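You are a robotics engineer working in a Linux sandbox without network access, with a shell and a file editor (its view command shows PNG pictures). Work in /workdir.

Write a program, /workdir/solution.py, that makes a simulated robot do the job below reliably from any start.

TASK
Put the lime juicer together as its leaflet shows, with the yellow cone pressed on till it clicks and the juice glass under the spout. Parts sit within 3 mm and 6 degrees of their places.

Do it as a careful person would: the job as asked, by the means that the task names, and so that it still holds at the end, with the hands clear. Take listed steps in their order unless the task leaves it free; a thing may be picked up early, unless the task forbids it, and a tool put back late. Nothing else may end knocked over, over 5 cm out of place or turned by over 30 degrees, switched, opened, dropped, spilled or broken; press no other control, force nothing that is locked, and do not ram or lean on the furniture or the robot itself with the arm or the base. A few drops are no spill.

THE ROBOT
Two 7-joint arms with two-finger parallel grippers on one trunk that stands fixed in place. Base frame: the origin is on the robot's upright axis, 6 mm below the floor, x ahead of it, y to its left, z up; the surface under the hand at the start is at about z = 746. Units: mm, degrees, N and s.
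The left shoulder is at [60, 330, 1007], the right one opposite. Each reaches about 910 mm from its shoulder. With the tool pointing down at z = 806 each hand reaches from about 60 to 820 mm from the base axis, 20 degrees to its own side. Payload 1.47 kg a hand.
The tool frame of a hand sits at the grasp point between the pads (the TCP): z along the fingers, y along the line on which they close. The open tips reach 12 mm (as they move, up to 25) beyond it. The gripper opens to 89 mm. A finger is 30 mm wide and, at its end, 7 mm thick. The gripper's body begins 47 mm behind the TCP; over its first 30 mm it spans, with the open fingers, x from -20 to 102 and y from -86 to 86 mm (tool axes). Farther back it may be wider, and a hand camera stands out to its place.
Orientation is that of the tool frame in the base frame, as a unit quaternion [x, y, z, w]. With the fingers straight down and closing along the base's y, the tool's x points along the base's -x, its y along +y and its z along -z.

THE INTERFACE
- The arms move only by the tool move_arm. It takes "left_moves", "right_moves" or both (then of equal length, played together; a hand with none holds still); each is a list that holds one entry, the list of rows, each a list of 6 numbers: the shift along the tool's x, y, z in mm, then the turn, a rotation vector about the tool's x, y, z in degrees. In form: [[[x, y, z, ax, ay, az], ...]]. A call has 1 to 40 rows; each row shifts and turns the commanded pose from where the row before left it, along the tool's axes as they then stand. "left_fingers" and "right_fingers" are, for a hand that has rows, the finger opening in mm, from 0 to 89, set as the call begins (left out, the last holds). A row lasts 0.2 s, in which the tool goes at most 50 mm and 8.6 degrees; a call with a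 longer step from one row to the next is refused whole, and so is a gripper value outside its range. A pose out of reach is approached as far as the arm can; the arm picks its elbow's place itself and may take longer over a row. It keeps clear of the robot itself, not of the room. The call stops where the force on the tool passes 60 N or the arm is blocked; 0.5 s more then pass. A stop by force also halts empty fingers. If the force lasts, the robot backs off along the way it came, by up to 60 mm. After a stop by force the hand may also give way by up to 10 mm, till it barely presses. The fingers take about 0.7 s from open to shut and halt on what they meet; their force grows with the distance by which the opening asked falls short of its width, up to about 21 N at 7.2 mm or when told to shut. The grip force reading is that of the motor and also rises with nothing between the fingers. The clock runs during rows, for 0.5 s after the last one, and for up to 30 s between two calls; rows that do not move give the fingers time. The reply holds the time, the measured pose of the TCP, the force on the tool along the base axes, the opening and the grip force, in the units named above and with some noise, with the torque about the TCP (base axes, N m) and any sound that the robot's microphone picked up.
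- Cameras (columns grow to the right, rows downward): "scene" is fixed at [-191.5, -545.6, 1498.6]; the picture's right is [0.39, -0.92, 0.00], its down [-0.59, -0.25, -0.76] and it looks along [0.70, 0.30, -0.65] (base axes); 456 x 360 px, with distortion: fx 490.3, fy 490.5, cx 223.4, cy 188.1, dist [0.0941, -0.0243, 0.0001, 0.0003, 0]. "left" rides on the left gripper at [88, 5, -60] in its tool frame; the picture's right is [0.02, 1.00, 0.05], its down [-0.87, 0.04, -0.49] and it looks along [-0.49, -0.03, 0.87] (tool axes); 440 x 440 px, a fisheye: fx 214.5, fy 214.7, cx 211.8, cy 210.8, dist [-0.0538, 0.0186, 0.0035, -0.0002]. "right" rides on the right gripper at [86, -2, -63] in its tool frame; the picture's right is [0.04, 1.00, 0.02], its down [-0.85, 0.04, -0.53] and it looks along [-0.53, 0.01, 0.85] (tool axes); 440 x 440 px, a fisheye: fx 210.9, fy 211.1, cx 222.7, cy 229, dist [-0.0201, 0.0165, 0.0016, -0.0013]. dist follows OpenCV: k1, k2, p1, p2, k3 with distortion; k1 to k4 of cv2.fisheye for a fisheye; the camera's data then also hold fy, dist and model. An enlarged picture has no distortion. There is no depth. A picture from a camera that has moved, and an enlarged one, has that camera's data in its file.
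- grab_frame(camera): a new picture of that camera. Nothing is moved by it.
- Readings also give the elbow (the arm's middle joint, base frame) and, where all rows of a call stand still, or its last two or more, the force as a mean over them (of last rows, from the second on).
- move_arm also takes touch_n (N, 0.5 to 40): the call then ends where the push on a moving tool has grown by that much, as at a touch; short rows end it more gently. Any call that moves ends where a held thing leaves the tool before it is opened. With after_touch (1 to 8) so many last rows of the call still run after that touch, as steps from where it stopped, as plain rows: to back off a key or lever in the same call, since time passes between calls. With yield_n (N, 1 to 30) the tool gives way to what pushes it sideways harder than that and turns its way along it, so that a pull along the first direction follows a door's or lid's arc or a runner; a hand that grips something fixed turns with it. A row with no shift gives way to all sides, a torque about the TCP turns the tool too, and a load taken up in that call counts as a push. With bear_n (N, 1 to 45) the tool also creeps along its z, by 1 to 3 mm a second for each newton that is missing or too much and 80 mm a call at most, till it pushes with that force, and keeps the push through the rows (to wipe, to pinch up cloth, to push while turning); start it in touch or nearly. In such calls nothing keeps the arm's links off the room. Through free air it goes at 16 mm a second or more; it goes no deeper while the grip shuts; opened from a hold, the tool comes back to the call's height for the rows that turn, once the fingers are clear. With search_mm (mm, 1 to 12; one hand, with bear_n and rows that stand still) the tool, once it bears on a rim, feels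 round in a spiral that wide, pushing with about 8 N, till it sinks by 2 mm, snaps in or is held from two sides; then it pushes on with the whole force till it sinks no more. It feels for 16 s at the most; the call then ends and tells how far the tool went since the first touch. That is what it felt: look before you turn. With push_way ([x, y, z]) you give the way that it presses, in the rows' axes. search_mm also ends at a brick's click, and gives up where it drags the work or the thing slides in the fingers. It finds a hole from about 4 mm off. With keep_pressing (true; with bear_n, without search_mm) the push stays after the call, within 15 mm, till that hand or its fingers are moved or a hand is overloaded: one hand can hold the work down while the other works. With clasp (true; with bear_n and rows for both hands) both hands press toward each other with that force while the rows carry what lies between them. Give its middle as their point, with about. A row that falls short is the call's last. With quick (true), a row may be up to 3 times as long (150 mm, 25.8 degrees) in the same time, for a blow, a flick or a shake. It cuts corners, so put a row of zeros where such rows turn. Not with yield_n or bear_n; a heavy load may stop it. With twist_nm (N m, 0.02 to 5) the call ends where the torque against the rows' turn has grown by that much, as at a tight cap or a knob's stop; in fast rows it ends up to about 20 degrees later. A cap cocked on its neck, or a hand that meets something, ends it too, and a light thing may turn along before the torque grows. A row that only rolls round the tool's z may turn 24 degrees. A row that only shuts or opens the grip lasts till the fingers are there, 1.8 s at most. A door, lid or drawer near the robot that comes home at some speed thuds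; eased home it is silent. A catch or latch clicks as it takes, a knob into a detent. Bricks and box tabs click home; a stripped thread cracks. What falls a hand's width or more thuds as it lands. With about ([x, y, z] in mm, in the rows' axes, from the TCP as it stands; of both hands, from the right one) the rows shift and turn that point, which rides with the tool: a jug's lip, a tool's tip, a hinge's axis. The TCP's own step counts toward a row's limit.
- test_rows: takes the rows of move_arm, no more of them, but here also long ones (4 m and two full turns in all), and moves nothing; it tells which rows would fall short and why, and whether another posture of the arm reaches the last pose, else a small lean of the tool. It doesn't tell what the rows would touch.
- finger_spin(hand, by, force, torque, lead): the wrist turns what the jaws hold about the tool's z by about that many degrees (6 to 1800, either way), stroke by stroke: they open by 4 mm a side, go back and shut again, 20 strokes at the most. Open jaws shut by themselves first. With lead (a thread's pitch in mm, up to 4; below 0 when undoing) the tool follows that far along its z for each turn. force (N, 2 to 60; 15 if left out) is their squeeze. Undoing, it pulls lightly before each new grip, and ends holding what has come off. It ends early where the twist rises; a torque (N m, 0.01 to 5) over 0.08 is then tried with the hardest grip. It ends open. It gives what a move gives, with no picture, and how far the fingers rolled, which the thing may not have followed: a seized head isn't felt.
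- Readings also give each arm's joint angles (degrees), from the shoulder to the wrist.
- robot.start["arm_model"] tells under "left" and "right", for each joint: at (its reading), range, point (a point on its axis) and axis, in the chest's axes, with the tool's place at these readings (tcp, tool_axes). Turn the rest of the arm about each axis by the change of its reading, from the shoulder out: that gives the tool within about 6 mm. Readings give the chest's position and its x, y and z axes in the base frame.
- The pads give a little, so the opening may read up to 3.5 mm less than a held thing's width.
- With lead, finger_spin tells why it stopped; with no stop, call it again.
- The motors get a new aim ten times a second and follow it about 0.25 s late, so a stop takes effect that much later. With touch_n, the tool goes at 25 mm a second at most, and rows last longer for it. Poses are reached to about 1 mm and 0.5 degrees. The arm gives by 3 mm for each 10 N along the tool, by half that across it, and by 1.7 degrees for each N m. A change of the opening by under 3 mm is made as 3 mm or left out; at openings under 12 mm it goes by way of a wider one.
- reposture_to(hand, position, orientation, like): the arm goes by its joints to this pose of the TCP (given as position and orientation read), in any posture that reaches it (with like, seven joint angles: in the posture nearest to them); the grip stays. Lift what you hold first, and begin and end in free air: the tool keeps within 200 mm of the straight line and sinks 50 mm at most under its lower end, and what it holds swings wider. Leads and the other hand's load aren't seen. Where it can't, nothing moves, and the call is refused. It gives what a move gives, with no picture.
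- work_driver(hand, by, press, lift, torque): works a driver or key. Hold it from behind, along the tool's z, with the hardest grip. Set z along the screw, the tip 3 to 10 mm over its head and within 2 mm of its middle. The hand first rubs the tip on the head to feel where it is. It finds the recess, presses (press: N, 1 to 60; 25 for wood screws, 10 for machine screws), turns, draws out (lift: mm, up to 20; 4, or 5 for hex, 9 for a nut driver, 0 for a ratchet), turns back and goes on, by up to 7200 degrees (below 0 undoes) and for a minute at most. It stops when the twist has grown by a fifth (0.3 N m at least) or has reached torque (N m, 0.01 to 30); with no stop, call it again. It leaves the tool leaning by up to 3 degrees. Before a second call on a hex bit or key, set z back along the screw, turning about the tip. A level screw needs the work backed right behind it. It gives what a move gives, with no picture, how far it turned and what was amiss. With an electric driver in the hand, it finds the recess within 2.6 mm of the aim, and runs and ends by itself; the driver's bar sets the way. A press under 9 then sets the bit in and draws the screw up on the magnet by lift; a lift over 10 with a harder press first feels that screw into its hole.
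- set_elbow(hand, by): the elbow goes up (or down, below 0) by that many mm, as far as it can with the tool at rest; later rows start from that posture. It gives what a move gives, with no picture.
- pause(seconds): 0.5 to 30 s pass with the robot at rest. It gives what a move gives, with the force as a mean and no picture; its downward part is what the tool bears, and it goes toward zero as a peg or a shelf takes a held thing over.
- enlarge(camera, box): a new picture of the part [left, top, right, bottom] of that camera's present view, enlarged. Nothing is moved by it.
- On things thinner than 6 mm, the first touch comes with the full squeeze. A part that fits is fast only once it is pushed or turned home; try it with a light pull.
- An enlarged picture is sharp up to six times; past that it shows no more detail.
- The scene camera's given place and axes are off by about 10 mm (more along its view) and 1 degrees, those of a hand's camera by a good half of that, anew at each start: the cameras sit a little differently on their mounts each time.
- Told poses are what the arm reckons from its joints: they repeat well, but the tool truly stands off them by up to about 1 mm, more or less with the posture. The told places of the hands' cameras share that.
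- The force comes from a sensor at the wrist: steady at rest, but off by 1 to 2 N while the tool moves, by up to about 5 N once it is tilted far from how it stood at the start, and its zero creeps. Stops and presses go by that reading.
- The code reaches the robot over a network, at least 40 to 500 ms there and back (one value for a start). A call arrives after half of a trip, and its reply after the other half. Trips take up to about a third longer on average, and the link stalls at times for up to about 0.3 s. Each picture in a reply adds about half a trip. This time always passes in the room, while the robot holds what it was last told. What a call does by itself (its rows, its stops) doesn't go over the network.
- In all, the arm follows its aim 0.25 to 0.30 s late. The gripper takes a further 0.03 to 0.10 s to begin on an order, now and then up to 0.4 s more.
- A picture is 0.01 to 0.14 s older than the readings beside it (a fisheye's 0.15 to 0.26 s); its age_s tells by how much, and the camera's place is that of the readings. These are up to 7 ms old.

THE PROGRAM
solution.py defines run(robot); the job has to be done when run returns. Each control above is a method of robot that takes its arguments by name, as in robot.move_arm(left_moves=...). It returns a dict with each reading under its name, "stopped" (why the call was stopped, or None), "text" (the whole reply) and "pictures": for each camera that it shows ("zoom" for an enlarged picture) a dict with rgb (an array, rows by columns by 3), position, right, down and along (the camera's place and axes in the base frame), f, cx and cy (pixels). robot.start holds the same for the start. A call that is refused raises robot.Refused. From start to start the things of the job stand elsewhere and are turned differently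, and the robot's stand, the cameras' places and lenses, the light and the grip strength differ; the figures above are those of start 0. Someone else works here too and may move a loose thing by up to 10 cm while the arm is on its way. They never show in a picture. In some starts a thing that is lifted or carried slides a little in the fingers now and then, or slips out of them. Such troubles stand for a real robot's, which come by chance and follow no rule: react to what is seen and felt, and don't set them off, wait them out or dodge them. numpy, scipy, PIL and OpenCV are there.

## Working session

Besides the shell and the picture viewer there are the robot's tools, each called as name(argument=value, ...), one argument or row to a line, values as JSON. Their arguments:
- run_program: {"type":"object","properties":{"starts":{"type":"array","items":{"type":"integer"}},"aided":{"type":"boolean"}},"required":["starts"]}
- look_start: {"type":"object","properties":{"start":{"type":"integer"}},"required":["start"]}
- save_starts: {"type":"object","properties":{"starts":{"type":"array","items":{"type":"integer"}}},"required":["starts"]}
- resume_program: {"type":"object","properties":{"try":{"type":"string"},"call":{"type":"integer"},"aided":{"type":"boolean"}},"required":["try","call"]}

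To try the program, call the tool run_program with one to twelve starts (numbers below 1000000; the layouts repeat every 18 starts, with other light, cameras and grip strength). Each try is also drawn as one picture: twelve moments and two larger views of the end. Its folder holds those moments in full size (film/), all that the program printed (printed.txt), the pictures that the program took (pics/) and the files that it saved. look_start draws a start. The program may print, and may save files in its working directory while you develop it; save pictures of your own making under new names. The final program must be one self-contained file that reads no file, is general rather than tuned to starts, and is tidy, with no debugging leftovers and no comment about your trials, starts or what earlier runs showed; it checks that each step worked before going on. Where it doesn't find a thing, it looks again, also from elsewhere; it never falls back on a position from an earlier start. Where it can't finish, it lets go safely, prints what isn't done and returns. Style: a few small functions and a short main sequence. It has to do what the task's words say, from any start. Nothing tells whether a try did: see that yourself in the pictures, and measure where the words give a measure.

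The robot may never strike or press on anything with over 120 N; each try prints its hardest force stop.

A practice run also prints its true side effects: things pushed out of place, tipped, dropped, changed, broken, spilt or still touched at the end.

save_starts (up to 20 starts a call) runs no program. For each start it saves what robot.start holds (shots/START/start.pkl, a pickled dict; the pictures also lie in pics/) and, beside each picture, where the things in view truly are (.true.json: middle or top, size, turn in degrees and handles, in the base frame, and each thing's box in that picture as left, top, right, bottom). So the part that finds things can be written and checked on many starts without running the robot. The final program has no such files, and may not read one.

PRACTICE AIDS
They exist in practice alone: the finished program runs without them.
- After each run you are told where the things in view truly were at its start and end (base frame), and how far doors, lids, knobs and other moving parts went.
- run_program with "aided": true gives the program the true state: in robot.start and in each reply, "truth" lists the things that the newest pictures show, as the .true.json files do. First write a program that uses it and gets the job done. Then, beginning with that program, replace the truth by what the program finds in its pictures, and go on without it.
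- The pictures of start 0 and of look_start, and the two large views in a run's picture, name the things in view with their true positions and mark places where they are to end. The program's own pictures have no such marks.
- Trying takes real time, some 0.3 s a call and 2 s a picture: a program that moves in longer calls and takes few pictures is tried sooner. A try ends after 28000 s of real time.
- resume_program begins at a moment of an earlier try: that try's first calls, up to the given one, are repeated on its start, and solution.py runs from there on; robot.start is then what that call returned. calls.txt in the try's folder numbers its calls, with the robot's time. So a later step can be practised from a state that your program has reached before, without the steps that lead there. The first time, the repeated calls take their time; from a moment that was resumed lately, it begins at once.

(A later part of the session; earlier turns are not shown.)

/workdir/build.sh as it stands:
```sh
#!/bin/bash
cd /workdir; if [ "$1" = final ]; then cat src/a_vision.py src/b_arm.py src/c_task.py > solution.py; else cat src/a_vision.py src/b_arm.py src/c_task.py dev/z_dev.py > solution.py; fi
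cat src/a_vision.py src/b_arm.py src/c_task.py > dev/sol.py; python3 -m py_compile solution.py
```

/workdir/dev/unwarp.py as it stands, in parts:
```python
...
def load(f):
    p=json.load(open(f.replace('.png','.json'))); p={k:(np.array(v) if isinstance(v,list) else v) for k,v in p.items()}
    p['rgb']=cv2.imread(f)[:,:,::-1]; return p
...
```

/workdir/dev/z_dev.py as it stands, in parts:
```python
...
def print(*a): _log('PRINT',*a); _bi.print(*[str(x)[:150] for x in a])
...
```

```bash
cd /workdir && cat src/c_task.py
```

```text
# ---------------------------------------------------------------- the work place

ORDER = [CUP, GRID, SPINDLE, GLASS, BOWL, SIEVE, SMALL_CONE, LARGE_CONE, COVER]
RESTS_ON = {GRID: CUP, GLASS: GRID, SIEVE: BOWL, SMALL_CONE: SPINDLE, LARGE_CONE: SMALL_CONE, COVER: SIEVE}
PLAINEST_FIRST = [SIEVE, BOWL, LARGE_CONE, SMALL_CONE, CUP, COVER, SPINDLE, GRID, GLASS]
WHOLE_BOARD, WHOLE_TABLE = (130, 260), (200, 400)
SEEN = .33                    # the least score of a part that is really there


class Bench:
    """The arms, and what is known of where things are."""

    def __init__(self, robot):
        self.arms = [Arm(robot, 'left'), Arm(robot, 'right')]
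        self.workers = []     # the arms that reach the juicer, once their cameras are calibrated
        self.board = self.base = None
        self.loose = {}       # poses of the parts still to be fitted
        self.lost = {}        # where the missing ones were last
        self.fitted = {}      # poses of the fitted parts, in the juicer's axes

    def things(self, without=None):
        poses = {BASE: self.base, **self.loose, **{part: self.base @ T for part, T in self.fitted.items()}}
        return {part: T for part, T in poses.items() if part is not without}

    def relief(self, without=None):
        return Relief(self.board, self.things(without))

    def top(self):
        return max(T[2, 3] + part.height for part, T in self.things().items())

    def seat(self, part):
        return self.base @ pose(part.seat[0] * part.size, 0, part.seat[1] * part.size)

    def nearest(self, T):
        return min(self.workers, key=lambda arm: norm(T[:3, 3] - arm.shoulder))

    def clicked(self):
        return any(arm.clicked for arm in self.arms)

    def look(self, arm, part, T):
        """An enlarged view of a part that is expected at T."""
        out = part.annex[0] / 7
        near = [(other, at) for other, at in self.things().items() if norm((at - T)[:2, 3]) < 150]
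        return arm.look((T @ pose(out, 0, part.height * .6))[:3, 3], np.hypot(part.radius, part.height / 2) + out + 12, near)


def park(bench, arm):
    """Takes a hand up and out of the way, in front of its shoulder."""
    home = pose(*arm.shoulder + (330, 70 * arm.sign, 90)) @ DOWN
    if norm((arm.tool - home)[:3, 3]) > 30:
        arm.rise(bench.top() + 85)
        arm.swing(home)


def travel(bench, arm, goal, opening=None):
    """Takes an empty hand over everything on the board to a pose."""
    for other in bench.arms:
        if other is not arm:
            park(bench, other)
    if norm((goal - arm.tool)[:2, 3]) > 25 or norm(six(inv(arm.tool) @ goal)[3:]) > 30:
        arm.rise(bench.top() + 85)
        arm.swing(at_least(goal, bench.top() + 85))
    if not np.allclose(arm.aim, goal) or opening is not None and abs(arm.read('opening') - opening) > 3:
        arm.go(at_least(goal, min(arm.tool[2, 3], bench.top() + 45)), goal, opening=opening)


def carry(bench, arm, part, held, goal):
    """Takes a held part over whatever stands in its way."""
    way = arm.way([goal], 15)
    points = apply(way, np.vstack([Gripper(part.width).skin(), apply(held, part.skin(8))]))
    gaps = np.minimum(bench.relief().gaps(points, 24), points[..., 2] - bench.board[2, 3] - 65)
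    height = max((way[:, 2, 3] - gaps.min(1)).max() + 25, goal[2, 3])
    arm.go(at_least(arm.tool, height), at_least(goal, height), goal, step=30)


# ---------------------------------------------------------------- finding things

def vantage(arm, T, height, twist, aside=0):
    """A tool pose within easy reach from which to look at T."""
    return arm.drawn_in(pose(*T[:3, 3] + (0, 0, height), rz=arm.bearing(T) + twist) @ DOWN @ pose(y=aside), 605)


def look_round(bench, T):
    """Views of a place from four sides."""
    arm, views = bench.nearest(T), []
    for twist in np.array([135, 45, -45, -135]) * (1 if arm.twist(arm.tool) > 0 else -1):
        travel(bench, arm, at_least(vantage(arm, T, 190, twist), bench.top() + 85), opening=89)
        views.append(arm.look(T[:3, 3], 160))
    return views


def find_juicer(bench):
    """Finds board and juicer base roughly; if they don't show from where the hands are, from other places."""
    views = [arm.first_view for arm in bench.arms] if bench.board is None else []
    for twist in (110, -110, 0, None):
        if views:
            bench.board, size = find_board(views, bench.arms[0].shoulder[2] - 255)
            bench.base, score = search(views, BASE, Relief(bench.board, {}), bench.board, WHOLE_BOARD)
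            if score > SEEN:
                Part.size *= size
                return
        if twist is None:
            raise Trouble('the juicer base is not in sight')
        for arm in bench.arms:
            park(bench, arm)
            arm.swing(vantage(arm, pose(*arm.shoulder + (420, -120 * arm.sign, 0)), 100, twist * arm.sign))
        views = [arm.look() for arm in bench.arms]


def fingertips(T, facing, lean):
    """The tool pose in which the shut fingers rest on a point."""
    return (pose(*T[:3, 3], rz=facing) @ pose(z=9 * abs(np.sin(np.radians(lean)))) @ DOWN
            @ pose(ry=lean) @ pose(z=-tip_length(0)))


def feel_deck(bench, arm, deck):
    """The pose of the base's top face with its height found by touch."""
    touch = min((fingertips(deck, arm.bearing(deck), lean) for lean in (0, 10, 20)), key=arm.strain)
    travel(bench, arm, raised(touch, 25), opening=0)
    felt = arm.feel_to(raised(touch, -25))
    deck = raised(deck, arm.tool[2, 3] - touch[2, 3])
    arm.go(raised(touch, 40))
    if not felt:
        raise Trouble('the fingers did not feel the juicer base')
    return deck


def calibrate(bench, arm):
    """Looks at the juicer base from all round and feels it; corrects the camera's mount and gives the base's pose."""
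    views, seen = [], []
    way = 1 if arm.twist(arm.tool) > 0 else -1
    for twist, height, aside in ((140, 300, 0), (100, 220, 50), (20, 290, -70), (-40, 220, 60), (-130, 250, -60)):
        travel(bench, arm, vantage(arm, bench.base, height, twist * way, aside), opening=89)
        views.append(bench.look(arm, BASE, bench.base))
        seen.append(spot(views[-1], BASE, seen[-1] if seen else bench.base, 21, 16 if seen else 32)[0])
        if scores(views[-1], BASE, seen[-1][None]) < SEEN:
            raise Trouble('the juicer base is not where it was')
    deck = feel_deck(bench, arm, pose(*np.mean(seen, 0)[:3, 3], rz=heading(seen[-1])) @ pose(z=DECK * Part.size))
    base, size, mount = fit(views, BASE, deck @ pose(z=-DECK * Part.size), (20, 20, 0, 0, 0, 3, .04, 6, 6, 6, .7, .7, .7),
                            pivot=deck, first=seen, reaches=(3, 3, 2, 2, 1.3, 1))
    Part.size *= size
    for view in views:
        view.mount = arm.mount @ mount
    if min(scores(view, BASE, base[None]) for view in views) < 1.6 * SEEN:
        raise Trouble('the juicer base moved while it was looked at')
    arm.mount = arm.mount @ mount
    return base


def survey(bench):
    """Looks over the whole board for the parts that are still loose; gives the views."""
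    views = []
    for y, twist in ((-210, 120), (-110, -120), (110, 120), (210, -120)):
        over = bench.board @ pose(20, y)
        arm = bench.nearest(over)
        travel(bench, arm, at_least(vantage(arm, over, 260, twist), bench.top() + 85), opening=89)
        views.append(arm.look())
    bench.board = fit(views, BOARD, raised(bench.board, bench.base[2, 3] - bench.board[2, 3]),
                      (10, 10, 0, 0, 0, 2), reaches=(10, 5, 3, 2))[0]
    bench.loose = {}
    for part in PLAINEST_FIRST:
        if part not in bench.fitted:
            T, score = search(views, part, bench.relief(), bench.board, WHOLE_BOARD)
            if score > SEEN * .7:
                bench.loose[part] = T
    return views


def get_ready(bench):
    """Finds the juicer, calibrates the arms that reach it, and finds the parts."""
    find_juicer(bench)
    arms = sorted(bench.arms, key=lambda arm: arm.stretch(bench.base @ DOWN))
    arms = [arm for arm in arms if arm is arms[0] or arm.stretch(raised(bench.base, 200) @ DOWN) < FULL_STRETCH + 90]
    bench.base = calibrate(bench, arms[0])
    for arm in arms[1:]:
        size, deck = Part.size, raised(bench.base, DECK * Part.size)
        offset = (deck - raised(calibrate(bench, arm), DECK * Part.size))[:3, 3]
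        if norm(offset) > 4:
            raise Trouble('the juicer base moved while it was looked at')
        arm.offset, arm.aim = arm.offset + offset, pose(*offset) @ arm.aim
        Part.size = (Part.size + size) / 2
        bench.base = raised(deck, -DECK * Part.size)
    bench.workers = arms
    survey(bench)


def hunt(bench, views, part, middle, reach):
    """A part's pose in the views, standing on the board or else fallen, and its score."""
    relief = bench.relief(without=part)
    upright = search(views, part, relief, middle, np.add(reach, 65))
    if upright[1] > 2 * SEEN:
        return upright
    fallen = search(views, part, relief, middle, reach, fallen=True)
    return fallen if fallen[1] > upright[1] + .03 else upright


def places_to_look(bench, part):
    if part in bench.lost:
        yield bench.lost.pop(part)
    views = survey(bench)
    if part in bench.loose:
        yield bench.loose.pop(part)
    yield hunt(bench, views, part, bench.board, WHOLE_TABLE)[0]


def find_again(bench, part):
    """Looks for a missing part: round where it was last, then all over the board, then all over the table."""
    for T in places_to_look(bench, part):
        place = pose(*T[:2, 3], (T[2, 3] + bench.board[2, 3]) / 2)
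        T, score = hunt(bench, look_round(bench, place), part, place, (65, 65))
        if score > 1.3 * SEEN:
            bench.loose[part] = T
            return
    raise Trouble(f'the {part.name} is not in sight')


def inspect(bench):
    """Looks whether the juicer and its uppermost parts still stand as they were left."""
    views = look_round(bench, bench.base @ pose(30, 0, 70))
    top = next((part for part in (SIEVE, BOWL) if part in bench.fitted), BASE)
    known = bench.things()[top]
    level = Relief(raised(bench.board, known[2, 3] - bench.board[2, 3]), {})
    T, score = search(views, top, level, known, (130, 130))
    if score > SEEN and norm((T - known)[:2, 3]) > 2:
        base = turned(views, BASE, pose(*(T - known)[:2, 3]) @ bench.base)
        bench.base = fit(views, BASE, base, (.3, .3, 0, 0, 0, 2))[0]
    for stack in ([GLASS, GRID, CUP], [COVER, LARGE_CONE, SMALL_CONE, SIEVE, BOWL, SPINDLE]):
        for part in [part for part in stack if part in bench.fitted][:1]:
            T = fit(views, part, bench.things()[part], (1, 1))[0]
            if agreed(views, part, T[None]) < SEEN * .8 or not seated(bench, part, T):
                bench.lost[part] = bench.base @ bench.fitted.pop(part)


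# ---------------------------------------------------------------- choosing a grip

def grip_pose(part, facing, lean, side):
    """The tool's pose in the axes of the gripped part; a steep lean keeps the tips off the table under a lying part."""
    height = part.tips * part.size + 5 + 9 * abs(np.sin(np.radians(lean)))
    shy = max(0, 16 - part.width / 2) * np.sign(lean) * (abs(lean) > 35)
    return (pose(rz=facing) @ pose(-shy, side * part.aside * part.size, height) @ DOWN
            @ pose(ry=lean) @ pose(z=5 - tip_length(part.width * part.size)))


def lookout(part, tool):
    """From where a hand that holds the part sees past it to its seat."""
    back = 1.7 * max(0, part.radius - 30) * tool[:2, 0] / norm(tool[:2, 0])
    return pose(*-back, max(75, part.entry + 35)) @ tool


def crowding(relief, tools, opening):
    """How close the gripper comes to other things at each of these poses; 0 if it is well clear."""
    skin = Gripper(opening).skin()
    points, back = apply(tools, skin), tip_length(opening) - skin[:, 2]
    return sum(cost * (relief.gaps(points, margin) < np.minimum(margin, back / 4 - 1)).any(1)
               for margin, cost in ((0, 40), (2, 10), (4, 3), (8, 1), (12, .5)))


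def plan(bench, part, T):
    """The easiest way to take a part from T to its seat: the arm, and its tool poses at both ends."""
    relief, opening = bench.relief(without=part), part.width + 16
    facings = np.arange(0, 360, 10)
    misfit = 500 * (np.subtract.outer(facings, facings) % (part.period or 10) > 0)
    options = []
    for arm, lean, side in product(bench.workers, (0, -7, 7, -14, 14, -21, 21, -30, 30, -45, 45), (1, -1)[:1 + (part.aside > 0)]):
        grips = np.array([grip_pose(part, facing, lean, side) for facing in facings])
        takes, puts = T @ grips, bench.seat(part) @ grips
        take_cost = crowding(relief, takes, opening) + [
            max(arm.strain(tool), arm.strain(raised(tool, 70))) - .2 * (norm(six(inv(arm.tool) @ tool)[3:]) < 10) for tool in takes]
        put_cost = crowding(relief, raised(puts, part.drop + 1), opening - 3) + [
            max(arm.strain(tool), arm.strain(lookout(part, tool))) for tool in puts]
        turn = np.subtract.outer([arm.twist(tool) for tool in takes], [arm.twist(tool) for tool in puts])
        cost = np.add.outer(take_cost, put_cost) + misfit + abs(turn) / 120
        i, j = np.unravel_index(cost.argmin(), cost.shape)
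        options.append((cost[i, j], arm, takes[i], puts[j]))
    cost, arm, take, put = min(options, key=lambda option: option[0])
    if cost > 100:
        raise Trouble(f'no hand can take the {part.name} as it lies')
    return arm, take, put


# ---------------------------------------------------------------- fitting one part

def sight(bench, arm, part, T, lean):
    """The exact pose of a part that is expected at T, under the hand."""
    view = bench.look(arm, part, T)
    T, score = spot(view, part, T, lean=lean)
    if part is GRID:
        T, score = spot(view, part, turned([view], part, T), 0, lean=lean)
    if score < SEEN:
        raise Trouble(f'the {part.name} is not where it should be')
    return T


def seated(bench, part, T):
    off = inv(bench.seat(part)) @ T
    turn = wrap(heading(off), part.period) if part.period > 90 else 0
    return norm(off[:2, 3]) < 2.7 and abs(off[2, 3]) < 3.5 and tilt(off) < 2 + 60 / part.radius and abs(turn) < 5.5


def hover(bench, part):
    """Goes over a loose part and looks at it closely. Gives the arm, the part's pose and the tool poses planned."""
    T = bench.lost[part] = bench.loose.pop(part)
    for _ in range(3):
        arm, take, put = plan(bench, part, T)
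        travel(bench, arm, backed(take, part.height - part.tips + 37), opening=part.width + 16)
        change = sight(bench, arm, part, T, lean=2 * (tilt(T) > .1)) @ inv(T)
        T, take = change @ T, change @ take
        if norm(six(change)[3:]) < 8:
            break
    return arm, T, take, put


def pick(arm, part, T, take):
    """Takes a part up; gives its pose in the tool's axes."""
    arm.go(backed(take, part.height - part.tips + 12))
    if arm.feel_to(take) and arm.tool[2, 3] > take[2, 3] + 3 + part.drop:
        raise Trouble(f'the fingers met something on their way to the {part.name}')
    arm.fingers(0)
    if abs(arm.read('opening') - part.width * part.size) > 2.5 + part.width / 15:
        let_go(arm, part)
        raise Trouble(f'the fingers missed the {part.name}')
    return inv(arm.tool) @ T


def in_hand(bench, arm, part, held):
    """Looks how the part sits in the fingers now; it may have slid or swung between them."""
    T, pads = arm.tool @ held, arm.tool @ pose(z=12)
    view = bench.look(arm, part, T)
    slides = np.array(list(product(span(9, 1.5), span(12, 1.5), span(15, 3))))
    poses = np.array([pads @ pose(x, 0, z, ry=swing) @ inv(pads) @ T for x, z, swing in slides])
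    slid = poses[np.argmax(scores(view, part, poses) - norm(slides, axis=1) / 200)]
    slid = fit([view], part, slid, (2, .4, 2, .7, 2, 0, .005), pivot=pads)[0]
    firm = fit([view], part, T, (.3, .4, .05, .2, .2, 0, .02), pivot=pads)[0]
    T = slid if scores(view, part, slid[None]) > scores(view, part, firm[None]) + .04 else firm
    if part is SPINDLE:
        T = pose(*T[:3, 3]) @ pose(0, 0, 0, *six(fit([view], part, turned([view], part, T), (.5, .5, .5, 0, 0, 10))[0])[3:])
    if scores(view, part, T[None]) < SEEN * .7 or not arm.grips():
        raise Trouble(f'the {part.name} no longer sits in the fingers as it was taken')
    return inv(arm.tool) @ T


def find_seat(bench, arm, part, held):
    """Looks past the held part at what it is to rest on; gives the pose in which it goes in."""
    below = RESTS_ON.get(part, BASE)
    known, seat = bench.things()[below], bench.seat(part)
    blockers = [*bench.things().items(), (part, arm.tool @ held)]
    view = arm.look(seat[:3, 3], 80 if below is BASE else below.radius + 25, blockers)
    T, score = spot(view, below, known, 5)
    if score < SEEN or norm((T - known)[:2, 3]) > 3:
        raise Trouble(f'the {below.name} is not where it was')
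    shift = (T @ pose(*(inv(bench.seat(below)) @ seat)[:3, 3]) - seat)[:2, 3]
    return pose(*shift * (1 if below in (BASE, SPINDLE) else .7)) @ seat


def lower(bench, arm, part, held, seat):
    """Lowers the held part into its seat by touch; where it catches, looks again and tries close by."""
    for x, y in [(0, 0), (0, 0), (1, 0), (-1, 0), (0, 1), (0, -1), (1, 1), (-1, -1), (-1, 1), (1, -1), (2, 0), (-2, 0)]:
        held = in_hand(bench, arm, part, held)
        turn = heading(inv(seat) @ arm.tool @ held)
        turn -= wrap(turn, part.period) if part.period else 0
        goal = pose(*.8 * arm.tool[:2, :2] @ (x, y)) @ seat @ pose(rz=turn) @ inv(held)
        arm.go(raised(goal, part.entry + 4), step=10)
        arm.feel_to(raised(goal, -4))
        if not arm.grips():
            raise Trouble(f'the {part.name} left the fingers')
        if arm.tool[2, 3] - goal[2, 3] < part.drop + 2.5:
            return seat @ pose(rz=turn)
        arm.go(raised(goal, part.entry + 10), step=10)
    raise Trouble(f'the {part.name} does not go into its seat')


def let_go(arm, part):
    arm.fingers(part.width + 13)
    arm.go(backed(arm.tool, part.height - part.tips + 30), step=12)


def put_back(bench, arm, part, held, take):
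    carry(bench, arm, part, held, backed(take, 40))
    arm.feel_to(backed(take, -3))
    let_go(arm, part)


def move_to_seat(bench, part):
    """Takes a part to its seat, unless it turns out to be there; gives the pose in which it then shows."""
    arm, T, take, put = hover(bench, part)
    if seated(bench, part, T):
        return T
    if part is GLASS and BOWL in bench.fitted:
        put = pose(*40 * bench.base[:2, 0]) @ put
    held = pick(arm, part, T, take)
    try:
        arm.go(backed(arm.tool, 25), step=6)
        carry(bench, arm, part, held, lookout(part, put))
        seat = find_seat(bench, arm, part, held)
        arm.go(raised(put, part.entry + 22), step=20)
        T = bench.lost[part] = lower(bench, arm, part, held, seat)
    except Trouble:
        if arm.grips():
            put_back(bench, arm, part, held, take)
        else:
            bench.lost[part] = arm.tool @ held
        raise
    let_go(arm, part)
    return sight(bench, arm, part, T, lean=2 * (part not in (SPINDLE, SMALL_CONE, LARGE_CONE)))


def fit_part(bench, part):
    if part not in bench.loose:
        find_again(bench, part)
    T = move_to_seat(bench, part)
    if not (seated(bench, part, T) or part is SMALL_CONE and bench.clicked()):
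        raise Trouble(f'the {part.name} sits off its place')
    bench.fitted[part] = inv(bench.base) @ T


def press_cone(bench):
    """Presses on the yellow cone's tip with shut fingers, harder step by step, till it clicks."""
    tip = bench.things()[SMALL_CONE] @ pose(z=SMALL_CONE.height)
    options = [(arm, fingertips(tip, facing, lean)) for arm, lean, facing in product(bench.workers, span(15, 5), span(180, 15))]
    arm, tool = min(options, key=lambda o: o[0].strain(raised(o[1], 15)) + (180 - tilt(o[1])) / 3 + o[0].stretch(o[1]) / 500)
    travel(bench, arm, raised(tool, 25), opening=0)
    arm.go(raised(tool, 8), step=10)
    zero = arm.read('contact_force')
    arm.feel_to(raised(tool, -6))
    for _ in range(25):
        force = arm.read('contact_force') - zero
        if arm.clicked or norm(force) > 51:
            break
        arm.play(arm.rows([pose(*.15 * force[:2], -1.2) @ arm.aim], 4) + [STILL] * 2)
    arm.go(raised(tool, 50), step=5)
    if not arm.clicked:
        raise Trouble('the yellow cone did not click')


# ---------------------------------------------------------------- the job

def assemble(bench):
    """Does whatever is still to be done, in the leaflet's order."""
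    for part in ORDER:
        if part not in bench.fitted:
            fit_part(bench, part)
        if part is SMALL_CONE and not bench.clicked():
            press_cone(bench)


def undone(bench):
    missing = [f'the {part.name} is not in its place' for part in ORDER if part not in bench.fitted]
    return missing + ['the yellow cone has not clicked'] * (not bench.clicked())


def run(robot):
    bench = Bench(robot)
    for _ in range(10):
        try:
            (inspect if bench.workers else get_ready)(bench)
            if not undone(bench):
                break
            assemble(bench)
        except (Trouble, robot.Refused) as trouble:
            print(f'Setback: {trouble}.')
    for arm in bench.arms:
        try:
            park(bench, arm)
        except (Trouble, robot.Refused) as trouble:
            print(f'The {arm.side} hand could not withdraw: {trouble}.')
    print('Not done: ' + '; '.join(undone(bench)) + '.' if undone(bench) else 'The juicer is together.')
```

```bash
cd /workdir && cat dev/z_dev.py; cat dev/lg.sh; cat dev/rv.py
```

```text
# ======== DEV WRAPPER (logging only)
import pickle as _pk, time as _time, traceback as _tb, builtins as _bi
_LEAF=False; _LOG=open('log.txt','w'); _TR={}; _VIEWS=[]; _S={'n':0,'t':0,'elb':9999}
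_TN={'yellow cone':'small cone','orange cone':'large cone'}
np.set_printoptions(precision=1,suppress=True,linewidth=200)
def _log(*a): _bi.print(f"[{_S['n']} {_S['t']:.0f}s]",*a,file=_LOG,flush=True)
def print(*a): _log('PRINT',*a); _bi.print(*[str(x)[:150] for x in a])
class _Proxy:
    def __init__(s,r): s._r=r; s.start=r.start; s.Refused=r.Refused; s._t(r.start)
    def _t(s,r):
        for t in r.get('truth') or []:
            o=_TR.get(t['name']); _TR[t['name']]=t
            if o and t['name']!=_S.get('part') and norm(np.subtract(o['centre'],t['centre']))>4: _log('TRUTH MOVED',t['name'],o['centre'],t['centre'],'yaw',o.get('yaw'),t.get('yaw'),'tilt',t.get('tilt'))
    def __getattr__(s,k):
        def f(**kw):
            r=getattr(s._r,k)(**kw); _S['n']+=1; _S['t']=r.get('time_s',_S['t']); s._t(r)
            if k in('move_arm','reposture_to','set_elbow'):
                sd=kw.get('hand') or ('left' if 'left_moves' in kw else 'right'); g=lambda n:r[f'{sd}_{n}']
                ex=[l[:170] for l in r['text'].split('\n') if not l.startswith(('left_','right_','chest','time_s','stops so far')) and 'joints allow' not in l]
                ex=['touch' if 'changed by as much' in l else l for l in ex]
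                _S['elb']=min(_S['elb'],g('elbow')[2])
                _log('   mv',sd[0],len(kw[sd+'_moves'][0]) if k=='move_arm' else k[:3],g('position'),'F',g('contact_force'),'o',g('opening'),'j',[int(x) for x in g('joint angles')],'e',[int(x) for x in g('elbow')])
                if ex and ex!=['touch']: _log('EVENT',ex)
            return r
        return f
def _true(part):
    t=_TR.get(_TN.get(part.name,part.name))
    if not t: return None
    return np.array(t['centre'])-pose(rz=t['yaw']-90)[:3,0]*part.size*{'juicer base':38.9,'juice bowl':15.5}.get(t['name'],0),t['yaw']-90,t['tilt']
def _err(part,T):
    g=_true(part); c=(T@pose(z=part.height/2))[:3,3]
    return f"{T[:3,3]} h{heading(T):.1f} t{tilt(T):.1f}"+(f" ERR {c-g[0]} yaw {wrap(heading(T)-g[1],part.period) if part.period else 0:.1f} truetilt {g[2]}" if g else '')
def _wrapf(name,after=None,before=None):
    f=globals()[name]
    def g(*a,**k):
        if before: before(*a,**k)
        r=f(*a,**k)
        if after: after(r,*a,**k)
        return r
    globals()[name]=g
_vi=View.__init__
def _vinit(s,picture,mount,white,blur=1,blockers=()):
    _vi(s,picture,mount,white,blur,blockers); s.k=len(_VIEWS)
    _VIEWS.append(dict(n=_S['n'],png=cv2.imencode('.png',picture['rgb'])[1],hand=_S.pop('hand',None),picture={k:v for k,v in picture.items() if k!='rgb'},mount=mount,white=white,blur=blur,size=Part.size,blockers=[(getattr(b,'name',None) or float(b.opening),T) for b,T in blockers],truth=dict(_TR),uses=[]))
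View.__init__=_vinit
def _a_scores(r,view,part,poses,**k):
    if len(poses)==1: _S['score']=r[0]; _VIEWS[view.k]['uses'].append((part.name,poses[0],r[0]))
_wrapf('scores',_a_scores)
_wrapf('spot',lambda r,view,part,*a,**k:_log(' spot',part.name,f'v{view.k} score {r[1]:.2f}',_err(part,r[0])))
_wrapf('search',lambda r,views,part,*a,**k:_log(' search',part.name,'fallen' if k else '',f'v{views[0].k}.. {r[1]:.2f} cpu {_time.process_time()-_S["c"]:.0f}',_err(part,r[0])),lambda *a,**k:_S.update(c=_time.process_time()))
_wrapf('calibrate',lambda r,bench,arm:_log('CAL',arm.side,np.round(six(arm.mount),1).tolist(),f'size {Part.size:.4f} min {min(v["uses"][-1][2] for v in _VIEWS[-5:]):.2f}',_err(BASE,r)))
def _a_in(r,bench,arm,part,held):
    c=six(pose(z=-12)@r@inv(held)@pose(z=12))
    _log(' in_hand' if norm(c[[0,2,4]])<1.5 else 'SLID',part.name,f"v{len(_VIEWS)-1} slid/firm/used {[round(float(u[2]),2) for u in _VIEWS[-1]['uses'][-3:]]}",'change',c,_err(part,arm.tool@r))
_wrapf('in_hand',_a_in,lambda bench,arm,part,held:_S.update(hand=(arm.tool,held)))
_wrapf('plan',lambda r,bench,part,*a:_log('PLAN',part.name,r[0].side,*[f'| psi {r[0].twist(t):.0f} lean {180-tilt(t):.0f} str {r[0].stretch(t):.0f}' for t in r[1:3]],'crowd',crowding(bench.relief(part),np.array([r[1],raised(r[2],part.drop+1)]),part.width+16)),lambda bench,part,*a:_S.update(part=_TN.get(part.name,part.name)))
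_wrapf('lower',lambda r,bench,arm,part,held,seat:_log(' lowered',part.name,'tries',len(_VIEWS)-_S['v0'],(arm.tool@held-seat)[:3,3]),lambda *a:_S.update(v0=len(_VIEWS)))
_wrapf('seated',lambda r,bench,part,T:norm((T-bench.seat(part))[:3,3])<30 and _log(' seated' if r else 'UNSEATED',part.name,six(inv(bench.seat(part))@T)[:3],f't{tilt(T):.1f}'))
_wrapf('inspect',lambda r,bench:_log('INSPECT',[(n,np.round(sorted(float([u for u in v['uses'] if u[0]==n][-1][2]) for v in _VIEWS[-4:]),2).tolist()) for n in {u[0] for u in _VIEWS[-1]['uses']}]))
_TS=[1.0,.983,.972,.987,1.012,.956,1.01,1.008,1.002,.989,.946,.95]
_run=run
def run(robot):
    p=_Proxy(robot); t0=_time.process_time()
    if _LEAF:
        for sd,y in (('left',190),('right',-190)):
            a=Arm(p,sd); c=project(a.lens,apply(inv(a.first_view.told),np.array([[875.,y,887]]))[0])
            p.enlarge(camera=sd,box=[int(v) for v in np.clip([c-75,c+75],0,439).flat])
    try: _run(p)
    except Exception: print('CRASH'); _log(_tb.format_exc())
    if _TR:
        for c in ('scene','left','right'): p.grab_frame(camera=c)
        Part.size=sum(_TR['juicer base']['size']+_TR['dust cover']['size']+_TR['juice bowl']['size'])/1076.85
        b=_true(BASE); B=pose(*b[0]-(0,0,BASE.height/2),rz=b[1]); bad=[]; out=[]
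        for part in ORDER:
            g=_true(part); e=g[0]-(B@pose(part.seat[0]*part.size,0,part.seat[1]*part.size+part.height/2))[:3,3]; y=wrap(g[1]-b[1],part.period) if part.period else 0
            out.append(f"{part.name.split()[-1]} {norm(e):.1f}"+(f"/{y:.0f}" if part.period else '')+(f"/t{g[2]}" if g[2] else ''))
            if norm(e)>3 or abs(y)>6 or g[2]>5: bad.append(part.name)
        _log('RESULT','OK' if not bad else f'BAD {len(bad)}',' '.join(out))
    _log(f"END cpu {_time.process_time()-t0:.0f} views {len(_VIEWS)} low elbow {_S['elb']}")
    _pk.dump(_VIEWS,open('views.pkl','wb'))
#!/bin/bash
# short summary of runs: lg.sh 014
for d in /workdir/runs/$1_start*; do echo "== $d"; grep -E "CAL|PRINT|EVENT|MOVED|RESULT|END|Error|SLID|UNSEAT|INSPECT" $d/log.txt | cut -c1-${2:-210}; done
"""load views of a run; overlay. usage: rv.py RUN v1 v2 ... [-n no overlay] -> /tmp/o.png"""
import sys,glob,pickle,json,os
sys.path.insert(0,'/workdir/dev')
from sol import *
import sol
from PIL import Image
PARTS={p.name:p for p in vars(sol).values() if isinstance(p,Part)}
class Run:
    def __init__(s,name):
        r,_,st=str(name).partition('_'); s.dir=glob.glob(f'/workdir/runs/{int(r):03d}_start{st or "*"}')[0]
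        s.V=pickle.load(open(s.dir+'/views.pkl','rb'))
        s.files={}
        for f in glob.glob(s.dir+'/pics/*.json'):
            if 'true' in f: continue
            d=json.load(open(f)); s.files.setdefault(s.key(d),[]).append(f[:-5]+'.png')
    def key(s,d): return (tuple(np.round(d['position'],1)),round(d['f'],1),round(d['cx'],1))
    def view(s,k):
        v=s.V[k]; p=dict(v['picture'])
        if 'png' in v: p['rgb']=cv2.imdecode(v['png'],1)
        else: p['rgb']=np.array(Image.open(sorted(s.files[s.key(p)])[0]).convert('RGB'))
        Part.size=v['size']
        return View(p,v['mount'],v['white'],v['blur'],[(PARTS[b] if isinstance(b,str) else Gripper(b),T) for b,T in v['blockers']])
def draw(view,uses,sc=1.5,label=''):
    im=view.picture['rgb'].astype(np.float32); im=np.uint8(np.clip(im*min(3,235/np.percentile(im,99)),0,255))
    im=cv2.resize(im,None,fx=sc,fy=sc,interpolation=cv2.INTER_CUBIC)
    for i,(name,T,*score) in enumerate(uses):
        e=view.edges(PARTS[name],T)
        for x,y in (view.pixels(T,e[:,:3])+.5)*sc-.5: cv2.circle(im,(int(round(x)),int(round(y))),1,[(255,0,255),(0,255,255),(255,255,0)][i%3],-1)
    cv2.putText(im,label,(4,14),0,.5,(255,255,0),1)
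    return im
def mont(ims,cols=3,out='/tmp/o.png'):
    h=max(i.shape[0] for i in ims); w=max(i.shape[1] for i in ims); cols=min(cols,len(ims))
    M=np.zeros((h*((len(ims)+cols-1)//cols),w*cols,3),np.uint8)
    for k,i in enumerate(ims): M[k//cols*h:k//cols*h+i.shape[0],k%cols*w:k%cols*w+i.shape[1]]=i
    Image.fromarray(M).save(out)
if __name__=='__main__':
    a=sys.argv[1:]; ims=[]; ks=[x for x in a if x[0]!='-']; R=None
    sc=1.25 if len(ks)<=3 else 1
    for x in ks:
        if ':' in x: r,x=x.split(':'); R=Run(r)
        u=R.V[int(x)]['uses'][-1:] if '-n' not in a else []
        ims.append(draw(R.view(int(x)),u,sc,f"{R.dir[14:]} v{x} "+(f"{u[0][2]:.2f}" if u else '')))
    mont(ims,3 if len(ims)!=4 else 2)
```

```bash
cd /workdir && sed -i 's/def _a_scores(r,view,part,poses,\*\*k):/def _a_scores(r,view,part,poses,*a,**k):/' dev/z_dev.py && ./build.sh && python3 -m pyflakes solution.py 2>/dev/null | head; ls dev; python3 - <<'E'
import pickle
d=pickle.load(open('/workdir/shots/3/start.pkl','rb'))
print(d.keys())
E
```

```text
cal4.pkl
col.py
fit0.py
fit1.py
fit2.py
fit3.py
lg.sh
lib0.py
mech_test.py
mont.py
rings.py
rv.py
sol.py
summ.py
t_coarse.py
unwarp.py
z_dev.py
dict_keys(['stopped', 'text', 'time_s', 'left_position', 'left_orientation', 'left_contact_force', 'left_ft_torque', 'left_opening', 'left_gripper_force', 'left_joint angles', 'left_elbow', 'right_position', 'right_orientation', 'right_contact_force', 'right_ft_torque', 'right_opening', 'right_gripper_force', 'right_joint angles', 'right_elbow', 'chest position', 'chest axes', 'pictures', 'arm_model'])
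```

run_program(
  starts=[3,5],
  aided=true,
)

```text
start 3: the program ran to its end; ended at 992 s after 285 calls; force stops 0; side effects: none; picture: runs/016_start3/film.png
truly, at the start (base frame, mm): juicer base middle [548.0, -352.0, 811.0], turned -138.0 degrees; drip cup middle [388.0, -354.0, 759.0], turned 24.0 degrees; drip grid middle [435.0, -611.0, 758.0], turned 37.0 degrees; juice glass middle [380.0, -519.0, 785.0], turned -123.0 degrees; drive spindle middle [550.0, -221.0, 774.0], turned -128.0 degrees; juice bowl middle [702.0, -313.0, 771.0], turned -82.0 degrees; pulp sieve middle [522.0, -504.0, 766.0], turned -81.0 degrees; large cone middle [339.0, -444.0, 776.0], turned -39.0 degrees; dust cover middle [627.0, -121.0, 786.0], turned -97.0 degrees; small cone middle [801.0, -209.0, 770.0], turned -164.0 degrees; pudding sample middle [235.0, -573.0, 761.0], turned -119.0 degrees
truly, at the end (base frame, mm): juicer base middle [548.0, -352.0, 811.0], turned -138.0 degrees; drip cup middle [511.0, -309.0, 765.0], turned 88.0 degrees; drip grid middle [511.0, -308.0, 768.0], turned 42.0 degrees; juice glass middle [511.0, -308.0, 809.0], turned -89.0 degrees; drive spindle middle [574.0, -380.0, 879.0], turned -133.0 degrees; juice bowl middle [702.0, -313.0, 771.0], turned -82.0 degrees; pulp sieve middle [522.0, -504.0, 766.0], turned -81.0 degrees; large cone middle [339.0, -444.0, 776.0], turned -39.0 degrees; dust cover middle [627.0, -121.0, 786.0], turned -97.0 degrees; small cone middle [801.0, -209.0, 770.0], turned -164.0 degrees; draining board middle [545.0, -359.0, 747.0], turned -131.0 degrees; pudding sample middle [235.0, -573.0, 761.0], turned -119.0 degrees; cream pot middle [385.0, -692.0, 759.0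], turned -77.0 degrees; water beaker middle [248.0, -666.0, 771.0], turned -150.0 degrees
Setback: the juice glass sits off its place.
Setback: no hand can take the juice glass as it lies.
Setback: no hand can take the juice glass as it lies.
Setback: no hand can take the juice glass as it lies.
Setback: no hand can take the juice glass as it lies.
Setback: no hand can take the juice glass as it lies.
Setback: the juice glass is not in sight.
Setback: no hand can take the juice glass as it lies.
Setback: no hand can take the juice glass as it lies.
Setback: the juice glass is not where it should be.
Not done: the juice glass is not in its place; the juice bowl is not in its place; the pulp sieve is not in its place; the yellow cone is not in its p

start 5: the program ran to its end; ended at 1660 s after 599 calls; force stops 0; side effects: none; picture: runs/016_start5/film.png
truly, at the start (base frame, mm): juicer base middle [535.0, 35.0, 802.0], turned -79.0 degrees; drip cup middle [427.0, -78.0, 749.0], turned 76.0 degrees; drip grid middle [686.0, -215.0, 748.0], turned -1.0 degrees; juice glass middle [555.0, -189.0, 776.0], turned 152.0 degrees; drive spindle middle [444.0, 159.0, 765.0], turned 96.0 degrees; juice bowl middle [617.0, 187.0, 761.0], turned 169.0 degrees; pulp sieve middle [651.0, -70.0, 756.0], turned 104.0 degrees; large cone middle [464.0, -160.0, 766.0], turned -27.0 degrees; dust cover middle [438.0, 271.0, 777.0], turned -143.0 degrees; small cone middle [610.0, 353.0, 761.0], turned 158.0 degrees; water beaker middle [541.0, -373.0, 762.0], turned -81.0 degrees; pudding sample middle [453.0, -393.0, 752.0], turned -39.0 degrees; cream pot middle [608.0, -307.0, 750.0], turned -96.0 degrees; draining board middle [544.0, 59.0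, 736.0], turned -84.0 degrees
truly, at the end (base frame, mm): juicer base middle [535.0, 35.0, 802.0], turned -79.0 degrees; drip cup middle [477.0, 23.0, 755.0], turned 42.0 degrees; drip grid middle [476.0, 23.0, 758.0], turned 101.0 degrees; juice glass middle [477.0, 24.0, 800.0], turned 178.0 degrees; juice bowl middle [556.0, 41.0, 876.0], turned -81.0 degrees; pulp sieve middle [571.0, 44.0, 896.0], turned 121.0 degrees; large cone middle [574.0, 43.0, 917.0], turned 0.0 degrees; dust cover middle [570.0, 45.0, 939.0], turned -157.0 degrees; small cone middle [573.0, 43.0, 909.0], turned 124.0 degrees; pudding sample middle [453.0, -393.0, 752.0], turned -39.0 degrees; water beaker middle [541.0, -373.0, 762.0], turned -81.0 degrees; napkin middle [461.0, 538.0, 751.0], its own corners [[450.0, 606.0, 732.0], [378.0, 494.0, 735.0], [474.0, 411.0, 732.0], [529.0, 635.0, 734.0]], 29% lying open; cream pot middle [608.0, -307.0, 750.0], turned -96.0 degrees
Setback: the dust cover does not go into its seat.
Setback: the dust cover does not go into its seat.
Setback: the dust cover sits off its place.
Setback: the dust cover is not in sight.
Setback: the dust cover is not in sight.
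Setback: the dust cover is not in sight.
Setback: the dust cover is not in sight.
Setback: the dust cover is not in sight.
Setback: the orange cone is not in sight.
Setback: the yellow cone is not in sight.
Not done: the yellow cone is not in its place; the orange cone is not in its place; the dust cover is not in its place.
```

```bash
cd /workdir; grep -v '   mv' runs/016_start3/log.txt | cut -c1-200 | head -70
```

```text
[0 0s]  search juicer base  v0.. 0.69 cpu 4 [ 578.7 -379.   750.1] h131.4 t0.0 ERR [ 4.7  1.9 -0.8] yaw -0.6 truetilt 0
[3 12s]  spot juicer base v2 score 0.88 [ 575.2 -379.6  753.9] h132.2 t0.0 ERR [1.1 1.4 3.2] yaw 0.2 truetilt 0
[5 14s]  spot juicer base v3 score 0.88 [ 576.1 -379.4  753.9] h132.2 t0.0 ERR [2.  1.6 3.2] yaw 0.2 truetilt 0
[7 18s]  spot juicer base v4 score 0.87 [ 572.9 -380.2  753.8] h132.9 t0.0 ERR [-1.2  0.8  3.1] yaw 0.9 truetilt 0
[9 22s]  spot juicer base v5 score 0.89 [ 572.6 -379.3  754.4] h132.4 t0.0 ERR [-1.5  1.7  3.7] yaw 0.4 truetilt 0
[11 26s]  spot juicer base v6 score 0.87 [ 574.6 -380.6  755. ] h132.5 t0.0 ERR [0.5 0.3 4.3] yaw 0.5 truetilt 0
[15 37s] CAL right [2.3, -2.3, 6.8, 0.3, -0.4, -0.1] size 0.9881 min 0.87 [ 574.2 -380.   750.9] h132.5 t0.0 ERR [ 0.5  0.5 -0.6] yaw 0.5 truetilt 0
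[25 63s]  search pulp sieve  v7.. 0.70 cpu 3 [ 523.1 -503.7  750.9] h-41.4 t0.0 ERR [ 1.1  0.3 -0.3] yaw 0.0 truetilt 0
[25 63s]  search juice bowl  v7.. 0.61 cpu 5 [ 717.3 -310.8  750.9] h-171.9 t0.0 ERR [ 0.1  0.  -0.5] yaw 0.1 truetilt 0
[25 63s]  search orange cone  v7.. 0.84 cpu 1 [ 337.9 -444.   750.9] h-41.4 t0.0 ERR [-1.1  0.  -0.7] yaw 0.0 truetilt 0
[25 63s]  search yellow cone  v7.. 0.69 cpu 1 [ 803.3 -207.6  750.9] h-41.4 t0.0 ERR [ 2.3  1.4 -0. ] yaw 0.0 truetilt 0
[25 63s]  search drip cup  v7.. 0.84 cpu 1 [ 389.7 -355.7  750.9] h-41.4 t0.0 ERR [ 1.7 -1.7 -0.4] yaw 0.0 truetilt 0
[25 63s]  search dust cover  v7.. 0.64 cpu 4 [ 627.8 -122.5  750.9] h-41.4 t0.0 ERR [ 0.8 -1.5  0.1] yaw 0.0 truetilt 0
[25 63s]  search drive spindle  v7.. 0.51 cpu 1 [ 550.3 -223.6  750.9] h-41.4 t0.0 ERR [ 0.3 -2.6  6.7] yaw -3.4 truetilt 0
[25 63s]  search drip grid  v7.. 0.62 cpu 2 [ 435.8 -611.6  750.9] h-54.9 t0.0 ERR [ 0.8 -0.6 -0.2] yaw -1.9 truetilt 0
[25 63s]  search juice glass  v7.. 0.40 cpu 2 [ 379.8 -519.8  750.9] h-41.4 t0.0 ERR [-0.2 -0.8 -0. ] yaw 0.0 truetilt 0
[25 63s] PLAN drip cup right | psi 53 lean 7 str 277 | psi 110 lean 7 str 365 crowd [0. 0.]
[28 91s]  spot drip cup v11 score 0.86 [ 388.2 -353.8  750.9] h-41.4 t0.0 ERR [ 0.2  0.2 -0.4] yaw 0.0 truetilt 0
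[34 104s]  spot juicer base v12 score 0.69 [ 574.3 -380.1  750.9] h132.5 t0.0 ERR [ 0.6  0.5 -0.6] yaw 0.5 truetilt 0
[36 106s]  in_hand drip cup v13 slid/firm/used [0.65, 0.64, 0.64] change [-1.1 -0.1  0.1  0.  -0.1  0. ] [ 510.3 -310.6  784.8] h22.7 t0.4 ERR [ 0.3 -0.6 -1.5] yaw 0.0 truetilt 0
[38 111s]  lowered drip cup tries 1 [-0.1  1.  -0.2]
[41 114s]  spot drip cup v14 score 0.86 [ 509.7 -308.7  756.8] h22.7 t0.0 ERR [-0.3  1.3 -0.5] yaw 0.0 truetilt 0
[41 114s]  seated drip cup [ 0.9 -0.5 -0. ] t0.0
[41 114s] PLAN drip grid right | psi 142 lean 7 str 369 | psi 110 lean 7 str 366 crowd [0.5 0. ]
[45 122s]  spot drip grid v15 score 0.91 [ 435.7 -610.9  750.9] h-52.6 t0.0 ERR [ 0.7  0.1 -0.3] yaw 0.4 truetilt 0
[45 122s]  spot drip grid v15 score 0.91 [ 435.7 -610.9  750.9] h-52.6 t0.0 ERR [ 0.7  0.1 -0.2] yaw 0.4 truetilt 0
[51 135s]  spot drip cup v16 score 0.89 [ 509.7 -308.7  756.8] h22.7 t0.0 ERR [-0.3  1.3 -0.5] yaw 0.0 truetilt 0
[53 137s]  in_hand drip grid v17 slid/firm/used [0.83, 0.83, 0.83] change [-0.4 -0.1  0.  -0.  -0.1  0. ] [ 510.3 -309.9  794.2] h-47.5 t0.2 ERR [ 0.3 -0.8 -0. ] yaw 0.5 truetilt 0
[55 142s]  lowered drip grid tries 1 [0.6 0.8 3.9]
[58 145s]  spot drip grid v18 score 0.83 [ 511.2 -307.7  760.7] h-47.5 t0.4 ERR [ 0.2  0.2 -0.5] yaw 0.5 truetilt 0
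[58 145s]  spot drip grid v18 score 0.83 [ 511.2 -307.7  760.7] h-47.5 t0.4 ERR [ 0.2  0.2 -0.4] yaw 0.5 truetilt 0
[58 145s]  seated drip grid [ 0.6 -2.3  0. ] t0.4
[58 145s] PLAN drive spindle right | psi 96 lean 0 str 428 | psi 108 lean 0 str 462 crowd [0. 0.]
[62 153s]  spot drive spindle v19 score 0.64 [ 549.  -217.5  750.9] h-41.4 t0.0 ERR [-1.   3.5  6.7] yaw -3.4 truetilt 0
[68 167s]  spot juicer base v20 score 0.85 [ 574.4 -379.9  750.9] h132.7 t0.0 ERR [ 0.7  0.7 -0.6] yaw 0.7 truetilt 0
[70 169s] SLID drive spindle v21 slid/firm/used [0.77, 0.65, 0.78] change [-3.5  0.   7.1 -0.4  0.7  1. ] [ 575.3 -383.1  877.6] h-48.8 t1.1 ERR [ 0.2 -0.7 -0.6] yaw -3.8 truetilt 1
[72 174s]  lowered drive spindle tries 1 [-1.1  3.1  6. ]
[75 178s]  spot drive spindle v22 score 0.82 [ 574.1 -379.7  849.6] h-47.5 t0.0 ERR [0.1 0.3 0.4] yaw -4.5 truetilt 0
[75 178s]  seated drive spindle [ 0.3 -0.1 -0. ] t0.0
[75 178s] PLAN juice glass right | psi 109 lean 0 str 302 | psi 110 lean 0 str 383 crowd [0. 0.]
[79 184s]  spot juice glass v23 score 0.51 [ 380.1 -518.6  750.9] h-41.4 t0.0 ERR [ 0.1  0.4 -0. ] yaw 0.0 truetilt 0
[85 198s]  spot drip grid v24 score 0.84 [ 511.7 -307.5  760.7] h-47.6 t0.4 ERR [ 0.7  0.4 -0.4] yaw 0.4 truetilt 0
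[87 200s]  in_hand juice glass v25 slid/firm/used [0.35, 0.35, 0.35] change [-0.1 -0.1  0.2 -0.1  0.  -0. ] [ 509.2 -309.6  795.3] h-7.8 t0.3 ERR [ 0.2  0.3 -0.7] yaw 0.0 truetilt 0
[89 204s]  lowered juice glass tries 1 [-0.2  1.  -0.4]
[92 208s]  spot juice glass v26 score 0.33 [ 511.1 -307.2  774.4] h-7.8 t0.1 ERR [ 0.1  0.8 -0.6] yaw 0.0 truetilt 0
[92 208s] UNSEATED juice glass [ 1.  -2.6 -0. ] t0.1
[92 208s] PRINT Setback: the juice glass sits off its place.
[102 224s]  search juicer base  v27.. 0.84 cpu 5 [ 574.2 -380.   750.9] h132.5 t0.0 ERR [ 0.5  0.6 -0.6] yaw 0.5 truetilt 0
[102 224s]  seated drip grid [ 0.8 -2.3  0. ] t0.4
[102 224s]  seated drive spindle [ 0.  -0.1 -0. ] t0.0
[102 224s] INSPECT [('juicer base', [-0.11, 0.09, 0.1, 0.12]), ('drive spindle', [0.69, 0.7, 0.71, 0.77]), ('drip grid', [0.04, 0.56, 0.62, 0.65])]
[110 241s]  search juice glass  v31.. 0.14 cpu 1 [ 348.3 -315.9  750.9] h0.0 t0.0 ERR [-162.7   -7.9  -24. ] yaw 0.0 truetilt 0
[110 241s]  search juice glass fallen v31.. 0.40 cpu 57 [ 512.  -311.9  772.8] h0.0 t4.2 ERR [ 0.5 -1.5 -2.3] yaw 0.0 truetilt 0
[118 293s]  search pulp sieve  v35.. 0.71 cpu 4 [ 521.  -501.7  750.9] h-41.3 t0.0 ERR [-1.   2.3 -0.3] yaw 0.0 truetilt 0
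[118 293s]  search juice bowl  v35.. 0.63 cpu 6 [ 717.3 -310.9  750.9] h-171.8 t0.0 ERR [ 0.2 -0.  -0.5] yaw 0.2 truetilt 0
[118 293s]  search orange cone  v35.. 0.84 cpu 1 [ 337.8 -443.9  750.9] h-41.3 t0.0 ERR [-1.2  0.1 -0.7] yaw 0.0 truetilt 0
[118 293s]  search yellow cone  v35.. 0.69 cpu 2 [ 803.2 -207.3  750.9] h-41.3 t0.0 ERR [ 2.2  1.7 -0. ] yaw 0.0 truetilt 0
[118 293s]  search dust cover  v35.. 0.65 cpu 5 [ 627.6 -122.3  750.9] h-41.3 t0.0 ERR [ 0.6 -1.3  0.1] yaw 0.0 truetilt 0
[118 293s]  search juice glass  v35.. 0.19 cpu 3 [ 474.8 -262.2  752.3] h-41.3 t0.0 ERR [-36.2  45.8 -22.6] yaw 0.0 truetilt 0
[118 293s]  search juice glass  v35.. 0.24 cpu 7 [ 253.5 -659.   740.9] h-41.3 t0.0 ERR [-257.5 -351.   -34. ] yaw 0.0 truetilt 0
[118 293s]  search juice glass fallen v35.. 0.42 cpu 465 [ 543.7 -280.2  778. ] h-45.8 t65.6 ERR [ 10.2   6.5 -16.9] yaw 0.0 truetilt 0
[126 336s]  search juice glass  v39.. 0.12 cpu 1 [ 661.9 -405.3  750.9] h0.0 t0.0 ERR [150.9 -97.3 -24. ] yaw 0.0 truetilt 0
[126 336s]  search juice glass fallen v39.. 0.44 cpu 50 [ 509.2 -306.1  847. ] h0.0 t178.1 ERR [-0.8  1.4  3.9] yaw 0.0 truetilt 0
[126 336s] PRINT Setback: no hand can take the juice glass as it lies.
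[134 379s]  search juicer base  v43.. 0.84 cpu 4 [ 574.1 -380.   750.9] h132.5 t0.0 ERR [ 0.4  0.5 -0.6] yaw 0.5 truetilt 0
[134 379s]  seated drip grid [ 0.8 -2.1  0. ] t0.4
[134 379s]  seated drive spindle [ 0.1 -0.1 -0. ] t0.0
[134 379s] INSPECT [('juicer base', [-0.11, 0.07, 0.1, 0.14]), ('drive spindle', [0.69, 0.71, 0.72, 0.77]), ('drip grid', [0.05, 0.56, 0.6, 0.65])]
[142 395s]  search juice glass  v47.. 0.18 cpu 1 [ 369.2 -165.   740.9] h0.0 t0.0 ERR [-141.8  143.   -34. ] yaw 0.0 truetilt 0
[142 395s]  search juice glass fallen v47.. 0.45 cpu 49 [ 509.8 -301.5  844.7] h0.0 t175.4 ERR [-1.   3.8  1.8] yaw 0.0 truetilt 0
```

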